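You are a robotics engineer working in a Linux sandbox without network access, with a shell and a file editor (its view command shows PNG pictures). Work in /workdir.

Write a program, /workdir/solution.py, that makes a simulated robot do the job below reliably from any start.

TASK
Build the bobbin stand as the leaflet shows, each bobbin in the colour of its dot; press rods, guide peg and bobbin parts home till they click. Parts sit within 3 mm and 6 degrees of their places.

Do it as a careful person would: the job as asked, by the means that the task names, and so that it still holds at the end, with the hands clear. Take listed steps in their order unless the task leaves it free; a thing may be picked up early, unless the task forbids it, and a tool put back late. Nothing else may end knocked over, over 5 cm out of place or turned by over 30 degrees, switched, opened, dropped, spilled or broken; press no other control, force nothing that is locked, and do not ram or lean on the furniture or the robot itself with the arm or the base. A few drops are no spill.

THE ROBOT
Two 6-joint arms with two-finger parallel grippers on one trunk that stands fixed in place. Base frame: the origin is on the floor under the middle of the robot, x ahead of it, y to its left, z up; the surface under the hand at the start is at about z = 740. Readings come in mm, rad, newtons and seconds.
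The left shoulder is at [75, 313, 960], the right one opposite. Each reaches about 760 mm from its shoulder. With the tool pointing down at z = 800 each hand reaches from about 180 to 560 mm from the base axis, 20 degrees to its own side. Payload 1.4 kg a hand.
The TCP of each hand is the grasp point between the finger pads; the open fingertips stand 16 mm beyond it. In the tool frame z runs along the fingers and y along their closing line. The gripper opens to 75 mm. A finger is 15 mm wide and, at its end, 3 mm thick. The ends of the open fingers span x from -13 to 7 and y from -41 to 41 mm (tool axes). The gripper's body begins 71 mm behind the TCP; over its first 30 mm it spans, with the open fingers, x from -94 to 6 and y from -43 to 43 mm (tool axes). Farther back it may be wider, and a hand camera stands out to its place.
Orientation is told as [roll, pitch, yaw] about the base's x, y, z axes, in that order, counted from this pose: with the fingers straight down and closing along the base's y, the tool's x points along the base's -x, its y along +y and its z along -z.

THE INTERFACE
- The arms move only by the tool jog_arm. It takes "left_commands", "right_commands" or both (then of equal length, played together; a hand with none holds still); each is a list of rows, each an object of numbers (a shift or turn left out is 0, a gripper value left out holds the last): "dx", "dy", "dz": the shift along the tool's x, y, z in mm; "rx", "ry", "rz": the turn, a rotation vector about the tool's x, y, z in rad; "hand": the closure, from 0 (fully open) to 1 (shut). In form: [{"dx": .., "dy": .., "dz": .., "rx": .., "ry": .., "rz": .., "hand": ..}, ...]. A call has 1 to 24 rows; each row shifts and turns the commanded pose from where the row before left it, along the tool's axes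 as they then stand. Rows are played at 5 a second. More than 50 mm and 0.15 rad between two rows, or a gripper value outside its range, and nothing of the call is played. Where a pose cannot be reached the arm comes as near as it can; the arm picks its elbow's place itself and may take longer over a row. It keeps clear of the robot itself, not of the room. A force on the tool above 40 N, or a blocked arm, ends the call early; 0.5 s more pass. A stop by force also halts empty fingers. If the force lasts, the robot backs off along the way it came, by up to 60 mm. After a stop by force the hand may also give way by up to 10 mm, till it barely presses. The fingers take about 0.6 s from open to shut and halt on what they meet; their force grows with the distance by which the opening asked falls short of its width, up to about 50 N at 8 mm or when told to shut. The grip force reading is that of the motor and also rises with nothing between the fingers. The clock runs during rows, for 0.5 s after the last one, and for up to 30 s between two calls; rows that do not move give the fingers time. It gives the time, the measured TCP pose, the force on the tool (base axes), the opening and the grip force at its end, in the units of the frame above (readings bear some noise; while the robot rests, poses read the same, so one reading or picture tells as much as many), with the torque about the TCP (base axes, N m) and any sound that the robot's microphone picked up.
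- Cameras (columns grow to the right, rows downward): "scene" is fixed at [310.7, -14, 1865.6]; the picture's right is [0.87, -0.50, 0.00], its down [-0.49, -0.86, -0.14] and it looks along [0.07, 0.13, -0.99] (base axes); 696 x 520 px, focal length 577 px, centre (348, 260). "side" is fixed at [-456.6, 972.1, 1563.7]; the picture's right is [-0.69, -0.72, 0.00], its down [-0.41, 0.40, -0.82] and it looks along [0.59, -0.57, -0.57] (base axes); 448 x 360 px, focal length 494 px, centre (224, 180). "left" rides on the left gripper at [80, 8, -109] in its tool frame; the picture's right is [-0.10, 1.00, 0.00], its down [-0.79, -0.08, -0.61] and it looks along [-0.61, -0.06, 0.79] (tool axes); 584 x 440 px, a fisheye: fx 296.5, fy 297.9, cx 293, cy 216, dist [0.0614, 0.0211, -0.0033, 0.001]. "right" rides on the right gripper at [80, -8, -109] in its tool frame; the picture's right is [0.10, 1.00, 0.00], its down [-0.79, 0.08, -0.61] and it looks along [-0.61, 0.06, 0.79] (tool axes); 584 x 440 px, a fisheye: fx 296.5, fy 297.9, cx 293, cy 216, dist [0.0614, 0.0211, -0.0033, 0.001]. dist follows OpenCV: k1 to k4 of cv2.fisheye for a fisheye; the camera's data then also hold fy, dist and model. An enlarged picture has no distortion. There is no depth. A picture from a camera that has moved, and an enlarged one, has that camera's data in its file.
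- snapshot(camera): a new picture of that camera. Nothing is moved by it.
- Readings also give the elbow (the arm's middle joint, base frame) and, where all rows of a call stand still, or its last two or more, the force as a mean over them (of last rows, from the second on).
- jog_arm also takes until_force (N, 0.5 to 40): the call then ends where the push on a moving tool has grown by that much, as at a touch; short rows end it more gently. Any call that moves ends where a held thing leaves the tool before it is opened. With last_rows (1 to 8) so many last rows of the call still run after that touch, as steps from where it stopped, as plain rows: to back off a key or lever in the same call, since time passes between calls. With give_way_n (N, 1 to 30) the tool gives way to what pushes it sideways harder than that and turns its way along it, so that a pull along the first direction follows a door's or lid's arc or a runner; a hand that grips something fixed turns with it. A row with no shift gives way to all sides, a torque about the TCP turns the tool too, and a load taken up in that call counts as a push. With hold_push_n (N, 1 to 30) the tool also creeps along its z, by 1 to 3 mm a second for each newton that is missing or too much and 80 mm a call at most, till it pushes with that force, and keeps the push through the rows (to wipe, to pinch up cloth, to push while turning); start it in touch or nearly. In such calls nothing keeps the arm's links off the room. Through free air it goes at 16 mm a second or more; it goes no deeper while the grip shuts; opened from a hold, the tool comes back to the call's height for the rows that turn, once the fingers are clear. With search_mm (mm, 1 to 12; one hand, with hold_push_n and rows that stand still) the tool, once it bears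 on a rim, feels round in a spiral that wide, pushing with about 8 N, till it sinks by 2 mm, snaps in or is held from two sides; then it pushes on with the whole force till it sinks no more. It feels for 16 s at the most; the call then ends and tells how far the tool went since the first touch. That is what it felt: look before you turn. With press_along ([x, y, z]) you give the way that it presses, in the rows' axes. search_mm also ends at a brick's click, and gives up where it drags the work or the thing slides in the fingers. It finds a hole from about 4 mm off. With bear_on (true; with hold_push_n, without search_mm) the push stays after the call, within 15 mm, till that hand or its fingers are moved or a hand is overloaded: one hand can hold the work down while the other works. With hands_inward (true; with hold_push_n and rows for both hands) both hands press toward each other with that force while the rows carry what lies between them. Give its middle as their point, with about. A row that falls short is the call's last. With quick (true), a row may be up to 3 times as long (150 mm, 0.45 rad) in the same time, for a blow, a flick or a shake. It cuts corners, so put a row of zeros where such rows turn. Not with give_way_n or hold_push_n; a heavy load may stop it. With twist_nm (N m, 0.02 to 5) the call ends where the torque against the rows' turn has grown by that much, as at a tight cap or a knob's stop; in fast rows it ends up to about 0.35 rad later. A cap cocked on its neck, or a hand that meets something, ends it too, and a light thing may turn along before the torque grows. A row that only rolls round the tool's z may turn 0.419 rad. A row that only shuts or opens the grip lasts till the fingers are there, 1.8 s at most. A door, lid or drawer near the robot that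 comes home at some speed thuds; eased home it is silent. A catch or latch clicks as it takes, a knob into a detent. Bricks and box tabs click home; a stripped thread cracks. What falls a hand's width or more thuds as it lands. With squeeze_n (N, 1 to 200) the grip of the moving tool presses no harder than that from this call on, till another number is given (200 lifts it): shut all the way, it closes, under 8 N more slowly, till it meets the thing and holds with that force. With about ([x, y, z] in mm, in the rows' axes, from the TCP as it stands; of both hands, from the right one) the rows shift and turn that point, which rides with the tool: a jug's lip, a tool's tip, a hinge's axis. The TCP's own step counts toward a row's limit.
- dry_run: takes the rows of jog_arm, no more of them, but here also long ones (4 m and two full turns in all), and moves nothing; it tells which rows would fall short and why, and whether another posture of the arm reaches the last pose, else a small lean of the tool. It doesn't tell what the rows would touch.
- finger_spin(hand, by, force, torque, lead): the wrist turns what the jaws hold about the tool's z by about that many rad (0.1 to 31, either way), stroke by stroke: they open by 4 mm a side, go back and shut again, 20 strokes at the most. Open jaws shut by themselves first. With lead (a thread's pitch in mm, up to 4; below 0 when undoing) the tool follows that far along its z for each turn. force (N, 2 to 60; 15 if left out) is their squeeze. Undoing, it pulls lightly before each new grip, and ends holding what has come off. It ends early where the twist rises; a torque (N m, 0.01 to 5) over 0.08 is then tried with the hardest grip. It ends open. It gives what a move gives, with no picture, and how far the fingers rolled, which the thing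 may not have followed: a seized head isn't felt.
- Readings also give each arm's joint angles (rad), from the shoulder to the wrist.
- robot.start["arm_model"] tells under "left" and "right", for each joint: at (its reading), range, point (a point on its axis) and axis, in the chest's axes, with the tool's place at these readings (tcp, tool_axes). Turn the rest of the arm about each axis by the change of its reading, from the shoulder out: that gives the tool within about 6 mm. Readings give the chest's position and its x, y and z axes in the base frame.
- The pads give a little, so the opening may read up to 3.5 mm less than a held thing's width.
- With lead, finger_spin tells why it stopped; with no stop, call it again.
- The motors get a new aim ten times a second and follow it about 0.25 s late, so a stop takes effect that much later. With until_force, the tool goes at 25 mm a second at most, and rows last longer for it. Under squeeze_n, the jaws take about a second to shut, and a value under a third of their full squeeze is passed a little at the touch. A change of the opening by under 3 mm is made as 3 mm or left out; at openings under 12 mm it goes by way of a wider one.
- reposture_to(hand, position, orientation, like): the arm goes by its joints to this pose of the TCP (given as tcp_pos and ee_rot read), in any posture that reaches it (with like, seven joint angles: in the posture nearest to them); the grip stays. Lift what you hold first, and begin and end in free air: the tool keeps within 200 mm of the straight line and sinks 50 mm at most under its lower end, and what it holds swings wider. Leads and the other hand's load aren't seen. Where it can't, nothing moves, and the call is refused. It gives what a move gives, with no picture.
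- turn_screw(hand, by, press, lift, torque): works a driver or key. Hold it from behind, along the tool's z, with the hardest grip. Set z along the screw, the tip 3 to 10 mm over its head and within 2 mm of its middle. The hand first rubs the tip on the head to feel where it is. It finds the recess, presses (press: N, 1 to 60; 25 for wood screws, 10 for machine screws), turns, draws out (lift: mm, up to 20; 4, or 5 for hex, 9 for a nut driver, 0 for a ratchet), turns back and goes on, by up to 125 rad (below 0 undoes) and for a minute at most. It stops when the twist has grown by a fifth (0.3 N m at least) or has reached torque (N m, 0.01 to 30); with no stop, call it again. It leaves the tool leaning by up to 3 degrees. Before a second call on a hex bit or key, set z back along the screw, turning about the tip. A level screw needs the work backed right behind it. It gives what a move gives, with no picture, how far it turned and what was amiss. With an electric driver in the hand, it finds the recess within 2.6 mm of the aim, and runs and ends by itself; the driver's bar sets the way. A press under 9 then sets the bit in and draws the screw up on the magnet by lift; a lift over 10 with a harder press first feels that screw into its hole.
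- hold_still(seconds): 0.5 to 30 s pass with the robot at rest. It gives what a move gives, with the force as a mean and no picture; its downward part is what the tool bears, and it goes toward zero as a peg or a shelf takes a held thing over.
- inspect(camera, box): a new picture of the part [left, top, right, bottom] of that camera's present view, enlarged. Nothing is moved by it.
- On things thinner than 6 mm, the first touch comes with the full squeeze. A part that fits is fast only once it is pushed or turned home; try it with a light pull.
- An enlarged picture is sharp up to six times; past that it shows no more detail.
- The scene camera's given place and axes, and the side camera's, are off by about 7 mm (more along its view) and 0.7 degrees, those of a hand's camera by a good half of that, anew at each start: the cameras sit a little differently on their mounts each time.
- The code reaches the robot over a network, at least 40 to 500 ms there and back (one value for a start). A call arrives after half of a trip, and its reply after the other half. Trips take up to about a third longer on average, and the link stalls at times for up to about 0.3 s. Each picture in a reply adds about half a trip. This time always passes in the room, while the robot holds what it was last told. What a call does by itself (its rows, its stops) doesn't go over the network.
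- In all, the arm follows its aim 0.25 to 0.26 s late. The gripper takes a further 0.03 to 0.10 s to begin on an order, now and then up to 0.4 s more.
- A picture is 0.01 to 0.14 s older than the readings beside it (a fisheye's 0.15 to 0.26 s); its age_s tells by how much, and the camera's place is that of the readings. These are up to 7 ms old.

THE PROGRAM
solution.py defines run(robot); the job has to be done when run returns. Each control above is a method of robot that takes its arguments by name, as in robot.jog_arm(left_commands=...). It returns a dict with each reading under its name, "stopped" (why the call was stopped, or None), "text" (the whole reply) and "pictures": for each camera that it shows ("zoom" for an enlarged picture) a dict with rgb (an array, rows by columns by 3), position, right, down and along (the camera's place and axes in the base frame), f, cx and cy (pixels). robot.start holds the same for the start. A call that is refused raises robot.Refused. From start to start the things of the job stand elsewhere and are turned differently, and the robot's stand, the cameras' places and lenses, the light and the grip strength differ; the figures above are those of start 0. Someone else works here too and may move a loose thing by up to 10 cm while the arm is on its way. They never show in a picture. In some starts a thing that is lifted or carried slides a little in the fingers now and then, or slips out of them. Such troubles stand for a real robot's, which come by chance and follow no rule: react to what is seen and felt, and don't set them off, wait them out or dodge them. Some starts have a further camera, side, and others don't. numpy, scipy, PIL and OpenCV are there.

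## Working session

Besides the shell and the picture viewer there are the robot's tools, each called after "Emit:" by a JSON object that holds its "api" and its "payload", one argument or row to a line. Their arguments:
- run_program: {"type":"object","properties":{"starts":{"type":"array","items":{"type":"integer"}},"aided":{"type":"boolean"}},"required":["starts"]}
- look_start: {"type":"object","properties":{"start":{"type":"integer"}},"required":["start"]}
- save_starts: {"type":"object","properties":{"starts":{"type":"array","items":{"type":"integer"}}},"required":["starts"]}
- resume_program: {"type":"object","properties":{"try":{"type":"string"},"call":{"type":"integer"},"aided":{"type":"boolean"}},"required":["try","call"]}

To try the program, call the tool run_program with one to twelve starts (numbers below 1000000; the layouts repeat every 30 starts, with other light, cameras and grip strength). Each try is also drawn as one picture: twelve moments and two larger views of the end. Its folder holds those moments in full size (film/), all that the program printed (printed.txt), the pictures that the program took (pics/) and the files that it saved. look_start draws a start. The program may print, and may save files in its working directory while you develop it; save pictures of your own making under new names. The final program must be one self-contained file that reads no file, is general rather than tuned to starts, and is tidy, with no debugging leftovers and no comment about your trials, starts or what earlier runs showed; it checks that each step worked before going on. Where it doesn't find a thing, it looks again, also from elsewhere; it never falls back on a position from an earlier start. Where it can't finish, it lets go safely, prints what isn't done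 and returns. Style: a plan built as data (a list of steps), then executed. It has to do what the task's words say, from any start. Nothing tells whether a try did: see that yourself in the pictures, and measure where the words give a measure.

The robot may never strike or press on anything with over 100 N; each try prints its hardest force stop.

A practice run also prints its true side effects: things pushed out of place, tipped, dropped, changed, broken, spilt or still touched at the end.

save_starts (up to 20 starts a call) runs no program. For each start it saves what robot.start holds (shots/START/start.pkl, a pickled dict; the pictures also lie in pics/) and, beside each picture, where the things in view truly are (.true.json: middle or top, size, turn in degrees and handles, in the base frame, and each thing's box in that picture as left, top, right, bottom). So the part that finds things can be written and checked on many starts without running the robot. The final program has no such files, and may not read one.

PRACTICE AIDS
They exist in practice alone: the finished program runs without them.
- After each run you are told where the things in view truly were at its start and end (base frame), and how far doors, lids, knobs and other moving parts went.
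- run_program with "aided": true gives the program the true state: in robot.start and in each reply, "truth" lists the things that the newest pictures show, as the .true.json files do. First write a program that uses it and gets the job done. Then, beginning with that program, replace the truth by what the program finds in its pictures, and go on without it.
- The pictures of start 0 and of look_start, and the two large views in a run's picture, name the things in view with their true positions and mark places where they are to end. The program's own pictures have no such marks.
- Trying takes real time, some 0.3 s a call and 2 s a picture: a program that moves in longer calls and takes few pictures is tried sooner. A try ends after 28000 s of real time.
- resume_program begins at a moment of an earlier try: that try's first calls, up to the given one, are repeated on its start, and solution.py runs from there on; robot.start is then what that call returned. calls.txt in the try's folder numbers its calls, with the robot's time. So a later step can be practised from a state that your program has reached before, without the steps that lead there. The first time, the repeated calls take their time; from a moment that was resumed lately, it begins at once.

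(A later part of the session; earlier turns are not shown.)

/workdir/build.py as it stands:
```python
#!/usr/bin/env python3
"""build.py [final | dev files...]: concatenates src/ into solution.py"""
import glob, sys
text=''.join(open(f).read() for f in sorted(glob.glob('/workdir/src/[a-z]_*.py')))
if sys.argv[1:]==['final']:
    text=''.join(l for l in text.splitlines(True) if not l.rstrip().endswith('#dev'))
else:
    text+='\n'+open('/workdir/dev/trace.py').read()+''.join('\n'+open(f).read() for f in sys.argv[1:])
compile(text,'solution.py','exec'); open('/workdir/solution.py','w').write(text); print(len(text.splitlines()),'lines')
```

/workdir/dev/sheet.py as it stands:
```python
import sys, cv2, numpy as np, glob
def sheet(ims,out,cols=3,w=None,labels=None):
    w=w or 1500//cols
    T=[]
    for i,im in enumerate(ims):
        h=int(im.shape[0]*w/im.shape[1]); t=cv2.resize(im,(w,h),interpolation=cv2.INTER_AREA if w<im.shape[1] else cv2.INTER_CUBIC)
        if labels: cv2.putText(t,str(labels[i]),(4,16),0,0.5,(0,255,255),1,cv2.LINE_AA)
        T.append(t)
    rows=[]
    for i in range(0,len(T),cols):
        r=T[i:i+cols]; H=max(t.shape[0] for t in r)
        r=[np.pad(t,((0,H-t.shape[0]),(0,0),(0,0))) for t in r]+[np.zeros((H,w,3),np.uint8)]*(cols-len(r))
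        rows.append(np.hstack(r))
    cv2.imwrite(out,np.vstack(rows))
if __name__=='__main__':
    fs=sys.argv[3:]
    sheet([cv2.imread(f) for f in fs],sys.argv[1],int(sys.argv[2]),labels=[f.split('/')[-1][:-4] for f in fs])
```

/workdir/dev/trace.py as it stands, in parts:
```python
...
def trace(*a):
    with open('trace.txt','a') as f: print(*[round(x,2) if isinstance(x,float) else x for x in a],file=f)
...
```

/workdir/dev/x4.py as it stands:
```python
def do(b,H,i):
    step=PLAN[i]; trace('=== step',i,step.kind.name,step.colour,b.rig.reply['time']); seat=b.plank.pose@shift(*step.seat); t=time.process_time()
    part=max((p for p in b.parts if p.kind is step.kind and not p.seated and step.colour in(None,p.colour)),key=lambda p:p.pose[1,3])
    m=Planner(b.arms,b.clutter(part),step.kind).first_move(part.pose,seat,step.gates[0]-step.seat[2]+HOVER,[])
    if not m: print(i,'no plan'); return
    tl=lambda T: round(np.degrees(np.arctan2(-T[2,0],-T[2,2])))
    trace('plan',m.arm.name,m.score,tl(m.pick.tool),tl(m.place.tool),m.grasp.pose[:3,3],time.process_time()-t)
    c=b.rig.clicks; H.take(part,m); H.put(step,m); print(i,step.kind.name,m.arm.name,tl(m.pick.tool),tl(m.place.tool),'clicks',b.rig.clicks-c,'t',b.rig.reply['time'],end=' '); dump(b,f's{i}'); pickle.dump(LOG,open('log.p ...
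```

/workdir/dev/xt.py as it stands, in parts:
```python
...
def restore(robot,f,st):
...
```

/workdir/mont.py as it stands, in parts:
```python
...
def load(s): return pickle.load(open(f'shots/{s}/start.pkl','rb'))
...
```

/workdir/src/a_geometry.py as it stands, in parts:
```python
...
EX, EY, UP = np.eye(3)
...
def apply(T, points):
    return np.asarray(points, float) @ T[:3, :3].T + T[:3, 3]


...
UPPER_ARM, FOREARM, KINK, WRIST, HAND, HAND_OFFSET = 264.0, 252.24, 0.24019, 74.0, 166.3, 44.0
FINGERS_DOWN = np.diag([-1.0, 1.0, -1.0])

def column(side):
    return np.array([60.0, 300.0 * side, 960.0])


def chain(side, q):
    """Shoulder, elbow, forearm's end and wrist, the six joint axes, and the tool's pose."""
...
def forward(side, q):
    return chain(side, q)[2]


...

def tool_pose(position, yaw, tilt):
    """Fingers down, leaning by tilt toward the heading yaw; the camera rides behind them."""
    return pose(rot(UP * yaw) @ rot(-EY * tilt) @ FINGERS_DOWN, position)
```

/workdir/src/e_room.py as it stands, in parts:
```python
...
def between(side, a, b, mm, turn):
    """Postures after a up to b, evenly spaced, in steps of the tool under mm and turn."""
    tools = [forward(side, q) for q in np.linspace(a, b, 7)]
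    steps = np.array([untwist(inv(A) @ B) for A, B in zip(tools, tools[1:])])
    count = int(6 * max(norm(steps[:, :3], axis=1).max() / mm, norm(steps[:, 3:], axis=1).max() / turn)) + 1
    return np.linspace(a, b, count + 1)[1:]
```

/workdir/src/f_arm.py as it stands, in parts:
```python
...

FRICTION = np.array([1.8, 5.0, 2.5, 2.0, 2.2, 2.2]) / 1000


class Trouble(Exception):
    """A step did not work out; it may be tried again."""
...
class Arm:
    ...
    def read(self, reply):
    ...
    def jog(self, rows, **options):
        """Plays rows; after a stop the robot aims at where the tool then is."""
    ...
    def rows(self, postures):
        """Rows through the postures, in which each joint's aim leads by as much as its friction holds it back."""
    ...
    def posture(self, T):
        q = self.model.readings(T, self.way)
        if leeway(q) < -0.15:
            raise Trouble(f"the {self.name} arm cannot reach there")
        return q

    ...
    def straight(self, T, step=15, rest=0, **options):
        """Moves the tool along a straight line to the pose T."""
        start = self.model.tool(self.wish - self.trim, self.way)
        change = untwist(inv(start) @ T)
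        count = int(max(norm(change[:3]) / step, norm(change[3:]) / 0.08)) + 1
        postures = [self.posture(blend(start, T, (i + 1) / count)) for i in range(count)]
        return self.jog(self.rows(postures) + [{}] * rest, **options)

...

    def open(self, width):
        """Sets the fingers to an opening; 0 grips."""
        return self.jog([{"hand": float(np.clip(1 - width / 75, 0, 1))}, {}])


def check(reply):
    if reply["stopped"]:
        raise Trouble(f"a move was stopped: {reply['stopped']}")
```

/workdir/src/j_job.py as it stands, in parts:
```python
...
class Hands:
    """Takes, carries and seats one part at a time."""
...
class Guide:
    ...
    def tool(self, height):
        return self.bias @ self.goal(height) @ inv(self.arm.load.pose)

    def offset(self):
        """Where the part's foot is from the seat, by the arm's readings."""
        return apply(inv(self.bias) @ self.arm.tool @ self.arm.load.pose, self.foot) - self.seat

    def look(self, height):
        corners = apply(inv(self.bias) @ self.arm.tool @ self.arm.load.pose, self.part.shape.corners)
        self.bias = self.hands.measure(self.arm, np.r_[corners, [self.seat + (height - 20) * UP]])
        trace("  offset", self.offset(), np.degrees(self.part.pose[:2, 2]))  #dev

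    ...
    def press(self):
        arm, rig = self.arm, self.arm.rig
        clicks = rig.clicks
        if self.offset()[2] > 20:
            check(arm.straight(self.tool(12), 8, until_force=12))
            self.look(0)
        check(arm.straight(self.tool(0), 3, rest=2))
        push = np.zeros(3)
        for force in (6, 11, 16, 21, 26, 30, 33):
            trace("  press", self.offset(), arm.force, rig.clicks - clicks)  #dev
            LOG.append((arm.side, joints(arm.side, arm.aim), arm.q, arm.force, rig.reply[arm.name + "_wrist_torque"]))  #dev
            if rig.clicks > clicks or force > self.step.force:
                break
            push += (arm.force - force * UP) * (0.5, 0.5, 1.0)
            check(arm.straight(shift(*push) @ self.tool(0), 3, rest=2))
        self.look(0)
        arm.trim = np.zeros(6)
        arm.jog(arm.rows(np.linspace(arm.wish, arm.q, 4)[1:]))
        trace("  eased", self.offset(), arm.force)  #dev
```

```bash
cd /workdir && python3 - <<'E'
import cv2,sys; sys.path.insert(0,'dev'); from sheet import sheet
import glob
ims=[cv2.imread(glob.glob(f'runs/015_start0/v{k:03d}*')[0]) for k in (12,20,21,28)]; print(ims[0].shape)
sheet(ims,'pics/a.png',1,1800)
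E
cat > dev/t26.py <<'E'
exec(open('dev/lib.py').read())
L=pickle.load(open('runs/015_start0/log.pkl','rb'))+pickle.load(open('runs/013_start0/log.pkl','rb'))
for side,aim,q,F,M in L:
    P,ax,T=chain(side,q); O=np.array([column(side),P[0],P[1],P[2],P[3],P[3]+44*T[:3,0]])
    tau=np.array([a@(np.cross(T[:3,3]-o,F)/1000+M) for a,o in zip(ax,O)])
    print(side,'lag',(q-aim)*1000,'tau',tau,'F',F,'M',np.array(M))
E
python3 dev/t26.py
```

```text
(584, 2336, 3)
-1 lag [ 6.41 -3.24  0.11  4.48  4.89 -0.11] tau [ 0.04 -0.96 -0.7  -0.22 -0.02 -0.03] F [0.25 0.29 1.86] M [-0.05  0.04  0.03]
-1 lag [  4.64 -10.25  -4.15  14.76   4.31  -0.72] tau [ 0.14 -0.88 -0.11  0.27 -0.05 -0.02] F [-1.43 -1.19  2.28] M [-0.09  0.07  0.02]
-1 lag [  4.1  -21.86 -16.85  36.01   4.22  -0.28] tau [ 0.03 -3.35 -1.59 -0.04 -0.03  0.02] F [-1.6  -1.54  7.39] M [-0.21  0.19 -0.02]
-1 lag [  4.42 -36.03 -22.94  49.18   6.13   0.25] tau [ 0.1  -4.41 -2.05 -0.04 -0.09 -0.01] F [-2.25 -2.2   9.76] M [-0.25  0.26  0.04]
-1 lag [  5.29 -54.3  -27.34  62.74   8.19   1.09] tau [-0.23 -6.21 -2.54 -0.02  0.03  0.03] F [-4.24 -5.   13.39] M [-0.05  0.05 -0.03]
1 lag [ 13.55 -11.54   8.36  -0.19   9.42  -0.54] tau [ 0.17 -0.62 -0.32  0.03  0.07  0.01] F [-0.82 -0.34  2.53] M [-0.06 -0.04 -0.01]
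1 lag [ 10.51 -21.87   4.26  13.44   9.43  -3.67] tau [ 0.35 -1.09 -0.43  0.19  0.1   0.04] F [-2.   -0.74  4.9 ] M [-0.08 -0.02  0.02]
1 lag [ 11.01 -38.44  -2.64  35.2   16.78  -5.44] tau [ 0.51 -2.19 -1.2   0.24  0.25  0.  ] F [-2.3  -1.19  9.66] M [-0.18  0.14  0.  ]
1 lag [ 19.37 -47.15 -11.15  57.99  39.96  -0.59] tau [ 1.02 -3.29 -1.52  0.52  0.48  0.01] F [-4.9  -2.27 14.92] M [-0.13  0.06  0.  ]
1 lag [ 22.67 -62.18 -14.08  72.65  57.95  -3.18] tau [ 1.33 -4.05 -1.95  0.6   0.62 -0.04] F [-5.8  -2.97 18.46] M [-0.16  0.13 -0.05]
1 lag [ 26.32 -77.78 -20.26  93.71  82.23  -1.37] tau [ 1.88 -5.42 -2.62  0.87  0.87 -0.03] F [-7.88 -4.58 25.11] M [-0.14  0.28  0.01]
1 lag [ 28.46 -80.88 -26.22 102.49 112.13   1.42] tau [ 1.95 -5.92 -2.97  0.86  1.15 -0.02] F [-7.87 -4.94 27.31] M [-0.12  0.32  0.04]
-1 lag [ -1.14 -14.09  -3.41  11.71  -4.73   3.88] tau [-0.11 -1.22 -0.03 -0.    0.06 -0.01] F [-1.28 -3.09  3.01] M [-0.11  0.07  0.02]
-1 lag [ -0.22 -16.63  -5.38   9.23  -2.76   4.63] tau [-0.03 -2.08 -0.27 -0.12  0.07  0.  ] F [-2.07 -4.29  4.94] M [-0.18  0.11  0.  ]
-1 lag [  0.67 -24.99  -8.14   9.32  -0.72   4.68] tau [-0.01 -2.7  -0.29 -0.16  0.1  -0.07] F [-2.8  -5.78  6.48] M [-0.27  0.08  0.02]
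-1 lag [  0.43 -41.15  -7.92   9.04  -0.84   4.12] tau [ 0.13 -4.02 -0.41 -0.28  0.09 -0.03] F [-4.45 -8.56  9.73] M [-0.38  0.2   0.02]
-1 lag [  0.93 -53.73  -4.56 -15.1    0.75   3.35] tau [ 0.35 -4.32 -0.49 -0.44  0.06 -0.04] F [-5.02 -8.81 10.42] M [-0.41  0.2   0.  ]
-1 lag [ -0.11 -63.68 -10.09 -47.29   3.07   2.35] tau [ 0.24 -5.52 -0.91 -0.95  0.08  0.03] F [ -5.62 -10.55  12.78] M [-0.33  0.25  0.03]
-1 lag [  1.6  -75.42  -9.21 -92.44   9.5    1.44] tau [ 0.24 -6.38 -0.29 -1.26  0.21 -0.05] F [ -8.12 -15.56  15.16] M [-0.24  0.09  0.01]
1 lag [-2.2  -9.58 -4.43 11.41  3.04 -3.06] tau [-0.14 -0.64 -0.47 -0.01  0.11 -0.  ] F [-1.06  0.83  3.39] M [0.01 0.09 0.  ]
1 lag [ -1.96 -14.38  -8.26  19.93   3.22  -2.38] tau [ 0.22 -1.02 -0.45  0.14  0.07 -0.1 ] F [-3.33  0.19  5.64] M [0.16 0.01 0.  ]
1 lag [ 4.63 -6.22  1.53  3.33  9.82 -0.28] tau [-0.01 -0.46 -0.15  0.11  0.08 -0.04] F [-0.73  0.4   1.91] M [ 0.04  0.07 -0.01]
1 lag [  2.18 -14.46  -6.61  18.72   8.72  -2.78] tau [ 0.17 -1.   -0.33  0.19  0.05 -0.07] F [-1.83  0.48  3.95] M [ 0.03  0.11 -0.04]
1 lag [  0.69 -26.99 -16.33  38.27  12.63  -7.07] tau [ 0.01 -1.86 -0.82  0.17  0.26 -0.03] F [-2.46  1.05  6.96] M [0.06 0.14 0.03]
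```

View /workdir/pics/a.png

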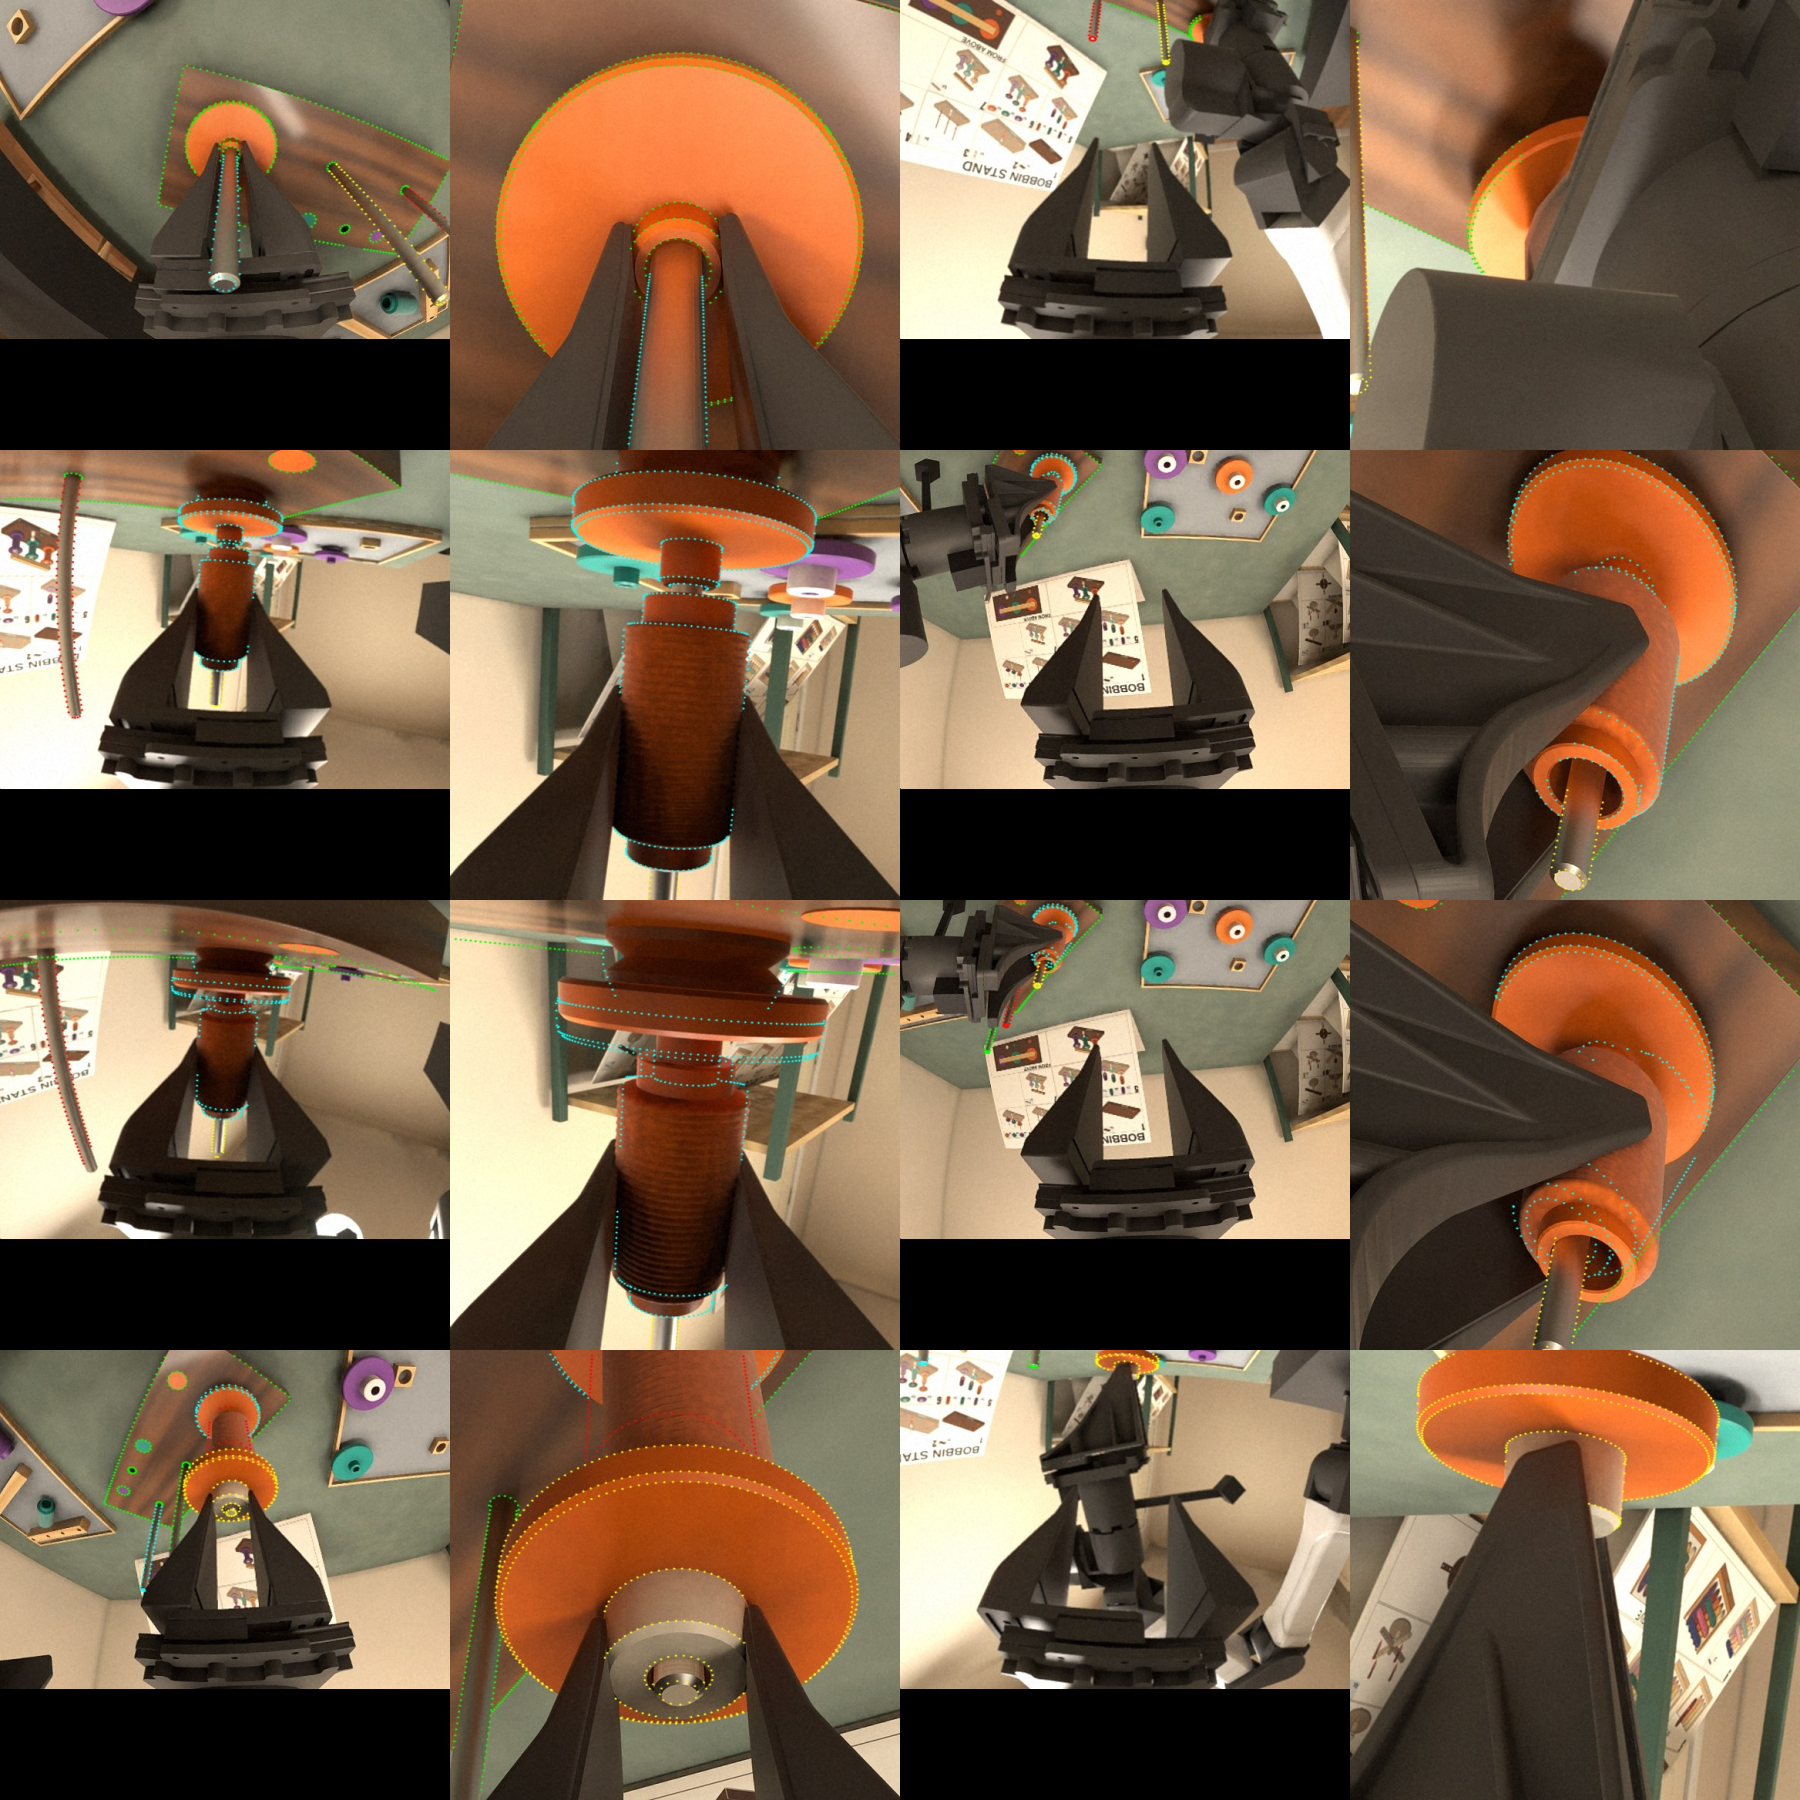

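```bash
cd /workdir
python3 - <<'E'
p='/workdir/src/a_geometry.py'; s=open(p).read()
s=s.replace('''def tool_pose(''','''def strain(side, q, point, force):
    """How far the soft joints must be aimed beyond q for a point of the tool to exert a force (N)."""
    (shoulder, elbow, fore, wrist), axes, T = chain(side, q)
    pivots = np.array([column(side), shoulder, elbow, fore, wrist, wrist])
    return (axes * np.cross(apply(T, point) - pivots, force)).sum(1) / 1000 / STIFFNESS


def tool_pose(''')
s=s.replace('''FINGERS_DOWN = np''','''STIFFNESS = np.array([80.0, 80, 80, 10, 10, 10])
FRICTION = np.array([1.8, 5.0, 2.5, 2.0, 2.2, 2.2]) / 1000
FINGERS_DOWN = np''')
open(p,'w').write(s)
p='/workdir/src/f_arm.py'; s=open(p).read()
s=s.replace('''FRICTION = np.array([1.8, 5.0, 2.5, 2.0, 2.2, 2.2]) / 1000


''','')
s=s.replace('''    def open(self''','''    def push(self, T, point, newtons, rest=2):
        """Holds the pose T while a point of the tool pushes straight down."""
        q = self.posture(T)
        down = forward(self.side, q)[:3, :3] @ T[:3, :3].T @ -UP
        aims = between(self.side, self.wish - self.trim, q + strain(self.side, q, point, newtons * down), 8, 0.04)
        return self.jog(self.rows(aims) + [{}] * rest)

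    def open(self''')
open(p,'w').write(s)
p='/workdir/src/j_job.py'; s=open(p).read()
a=s.index("        check(arm.straight(self.tool(0), 3, rest=2))")
s=s[:a]+'''        check(arm.straight(self.tool(0), 3, rest=2))
        point = apply(arm.load.pose, self.foot)
        for force in (3, 6, 10, 14, 18, 22, 26, 30):
            trace("  press", self.offset(), arm.force, rig.reply[arm.name + "_wrist_torque"], rig.clicks - clicks)  #dev
            if rig.clicks > clicks or force > self.step.force:
                break
            check(arm.push(self.tool(max(self.offset()[2] - 1, 0)), point, force))
        self.look(0)
        arm.push(self.tool(0), point, 0)
        trace("  eased", self.offset(), arm.force)  #dev
'''
open(p,'w').write(s)
E
cat > dev/x5.py <<'E'
def run(robot):
    b=restore(robot,'/workdir/runs/015_start0/s4.pkl',0); H=Hands(b)
    for i in (7,10): do(b,H,i)
E
./build.py dev/xt.py dev/x4.py dev/x5.py
cat > tr.sh <<'E'
#!/bin/bash
# tr.sh run [from-pattern] : compact trace
sed -n "/${2:-.}/,\$p" /workdir/runs/$1*/trace.txt | grep -v -e '^settle' -e '^lift' | sed 's/ tool.*//; s/  */ /g; s/\[ /[/g' | awk '/^ pic/{printf " #%s",$2;next}{printf "\n%s",$0}' | cut -c1-150; echo
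E
chmod +x tr.sh
```

```text
1473 lines
```

Emit:
{"api": "resume_program", "payload": {
  "try": "015_start0",
  "call": 243
}}

```text
start 0: the program ran to its end; ended at 458 s after 121 calls; force stops 0; side effects: none; picture: runs/016_start0/film.png
truly, at the start (base frame, mm): bobbin stand plank middle [374.0, 146.0, 755.0], turned -52.0 degrees; orange bobbin whorl middle [218.0, 581.0, 760.0], turned -97.0 degrees; teal bobbin whorl middle [452.0, 365.0, 760.0], turned 131.0 degrees; purple bobbin whorl middle [293.0, 523.0, 760.0], turned 179.0 degrees; beech top rail middle [327.0, -198.0, 756.0], turned -79.0 degrees; white guide peg middle [246.0, -190.0, 755.0], turned -118.0 degrees; steel bobbin rod middle [452.0, -105.0, 820.0], turned -93.0 degrees; orange bobbin core middle [209.0, -136.0, 763.0], turned -130.0 degrees; orange bobbin end middle [374.0, 483.0, 761.0], turned -168.0 degrees; steel bobbin rod middle [450.0, -155.0, 820.0], turned -93.0 degrees; teal bobbin core middle [395.0, -145.0, 763.0], turned -146.0 degrees; teal bobbin end middle [417.0, 582.0, 761.0], turned -177.0 degrees; steel bobbin rod middle [447.0, -205.0, 820.0], turned -93.0 degrees; purple bobbin core middle [235.0, -80.0, 763.0], turned -91.0 degrees; purple bobbin end middle [343.0, 375.0, 761.0], turned -180.0 degrees; bobbin end tray middle [348.0, 483.0, 748.0], turned -97.0 degrees
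truly, at the end (base frame, mm): bobbin stand plank middle [374.0, 146.0, 755.0], turned -52.0 degrees; orange bobbin whorl middle [332.0, 225.0, 784.0], turned 76.0 degrees; teal bobbin whorl middle [452.0, 365.0, 760.0], turned 131.0 degrees; purple bobbin whorl middle [293.0, 523.0, 760.0], turned 179.0 degrees; beech top rail middle [327.0, -198.0, 756.0], turned -79.0 degrees; white guide peg middle [246.0, -190.0, 755.0], turned -118.0 degrees; steel bobbin rod middle [332.0, 225.0, 826.0], turned -41.0 degrees; orange bobbin core middle [332.0, 225.0, 823.0], turned -77.0 degrees; orange bobbin end middle [332.0, 224.0, 863.0], turned 147.0 degrees; steel bobbin rod middle [386.0, 156.0, 826.0], turned -21.0 degrees; teal bobbin core middle [395.0, -145.0, 763.0], turned -146.0 degrees; teal bobbin end middle [417.0, 582.0, 761.0], turned -177.0 degrees; steel bobbin rod middle [441.0, 87.0, 826.0], turned -62.0 degrees; purple bobbin core middle [234.0, -80.0, 763.0], turned -91.0 degrees; purple bobbin end middle [343.0, 375.0, 761.0], turned -180.0 degrees; bobbin end tray middle [348.0, 483.0, 748.0], turned -97.0 degrees
7 core right -28 62 clicks 1 t 393.0 DUMP s7 call 302
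10 end left 15 15 clicks 0 t 457.8 DUMP s10 call 364
```

```bash
cd /workdir && ./tr.sh 016 | grep -v -e sharpen -e measure
```

```text
=== step 7 core orange 315.1
plan right -0.99 -28 62 [30.9 0. 22.43] 2.91
grip 31.2 49.7 [0.16 -0.42 0.33]
feel 0.74 184 [0.04 -0.15 0.72 0.01 -0.02 0.09] #3
watch 0.95 0 [308.54 308.48 1010.95]
 offset [-1.18 -1.31 139.13] [0.57 0.44]
 offset [-1.5 -1.42 115.32] [0.53 0.26]
 enter 1 [0.55 -0.23 111.49] [-0.7 -0.9 -0.3]
 enter 3 [-0.14 -0.29 110.09] [-0.6 -0.4 0.3]
 enter 5 [-0.32 0.29 107.88] [0.1 0. -0.8]
 offset [-0.83 -0.48 16.54] [-0.04 0.12]
 enter 1 [-0.49 0.25 10.32] [-0.6 0.1 -0.3]
 enter 3 [-0.77 0.72 8.21] [0. -0.2 0.3]
 enter 5 [-0.76 0.69 6.01] [-0.1 -0.8 0.7]
 press [-0.9 1.03 1.49] [-0.05 -0.42 0.3 ] [0.0, 0.02, -0.01] 0
 press [-1.01 0.42 -0.1 ] [-0.2 -0.59 3.2 ] [0.03, 0.0, -0.01] 0
 press [-2.49 0.15 -1.6 ] [-0.46 -0.19 5.96] [0.01, -0.02, 0.02] 0
 press [-3.89 -0.87 -3.98] [-0.27 -0.25 9.83] [0.02, 0.0, 0.03] 0
 press [-5.13 -2.03 -6.45] [-0.28 0.11 13.55] [0.09, -0.06, -0.04] 0
!! 382.4 snap None
 press [-6.93 -4.76 -11. ] [0.06 0.73 16.4 ] [0.13, 0.04, 0.0] 1
 offset [-7.28 -3.63 -9.79] [1.92 1.14]
 eased [-0.51 1.44 1.9 ] [0.16 -0.27 -0.93]
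=== step 10 end orange 393.0
plan left -0.05 15 15 [7.07 0. 35.65] 0.51
grip 21.5 50.0 [-0.57 -0.21 0.59]
feel 0.75 434 [-0.22 0.44 -0.14 0.23 -0.07 -0.13] #10
watch 0.19 1014 [286.99 116.44 999.66]
 offset [2.5 0.01 83.77] [-0.69 -0.25]
 offset [0.62 -0.28 57.9 ] [-0.28 -0.31]
 enter 1 [-0.02 -0.08 50.91] [-0.1 0.7 1.1]
 enter 3 [-0.19 -0.27 48.34] [-0.5 0.4 -0.2]
 enter 5 [0.31 -0.63 46.94] [-0.2 -0.6 -0.2]
 offset [0.41 -0.64 46.86] [-0.07 -0.45]
 offset [0.01 -0.45 15.01] [-0.07 -0.15]
 enter 1 [0.26 0.26 9.94] [0.7 0.3 0. ]
 enter 3 [0.29 0.12 7.82] [1.2 -1. 0.2]
 enter 5 [0.13 -0.78 5.55] [-0.7 0.7 0.3]
 press [-0.06 -0.5 0.59] [0.4 -0.05 0.12] [0.02, 0.02, -0.01] 0
 press [-0.59 -0.38 -0.1 ] [0.02 0.29 3.12] [0.03, -0.01, -0.04] 0
 press [-0.93 -0.8 -0.37] [-0.05 -0.04 6.09] [-0.08, -0.01, 0.04] 0
 press [-1.21 -0.76 -0.67] [0.14 0.15 10.39] [-0.07, 0.0, 0.01] 0
 press [-1.59 -0.98 -1.04] [-0.23 0.22 12.97] [-0.05, 0.01, 0.0] 0
 press [-1.83 -0.26 -1.88] [-0.49 0.16 15.91] [-0.05, -0.11, -0.02] 0
 press [-2.31 -0.32 -2.36] [-0.39 -0.06 20.26] [-0.01, -0.13, 0.03] 0
 press [-4.55 0.1 -4.53] [-0.22 -0.36 22.64] [0.02, -0.1, 0.02] 0
 offset [-7.14 2.98 -6.52] [1.43 -0.58]
 eased [-0.06 0.49 1.18] [-0.81 0.73 -1.13]
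```

```bash
cd /workdir && wc -l src/*.py dev/*.py && ls runs
```

```text
   161 src/a_geometry.py
   171 src/b_shapes.py
   161 src/c_vision.py
    59 src/d_model.py
    92 src/e_room.py
   157 src/f_arm.py
   109 src/g_find.py
   135 src/h_plan.py
   190 src/i_bench.py
   159 src/j_job.py
    73 dev/base.py
    15 dev/e1.py
    28 dev/e2.py
    14 dev/e3.py
    20 dev/e4.py
    50 dev/lib.py
     8 dev/plot.py
    17 dev/sheet.py
     7 dev/t1.py
    15 dev/t10.py
    16 dev/t11.py
    19 dev/t12.py
    38 dev/t13.py
    31 dev/t14.py
     9 dev/t15.py
    19 dev/t16.py
    25 dev/t17.py
    22 dev/t18.py
    23 dev/t19.py
    12 dev/t2.py
    12 dev/t20.py
    10 dev/t21.py
     7 dev/t22.py
     7 dev/t23.py
    10 dev/t24.py
    12 dev/t25.py
     6 dev/t26.py
    14 dev/t3.py
    33 dev/t4.py
    39 dev/t5.py
    27 dev/t6.py
     8 dev/t7.py
    10 dev/t8.py
    10 dev/t9.py
    24 dev/trace.py
    14 dev/truth.py
    66 dev/vis.py
    10 dev/x1.py
    19 dev/x2.py
    14 dev/x3.py
     8 dev/x4.py
     3 dev/x5.py
    40 dev/xt.py
  2258 total
002_start0
003_start0
004_start0
005_start0
005_start1
005_start2
006_start0
007_start1
007_start10
007_start4
007_start9
008_start0
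008_start3
009_start0
010_start0
011_start0
012_start0
013_start0
014_start0
015_start0
016_start0
```

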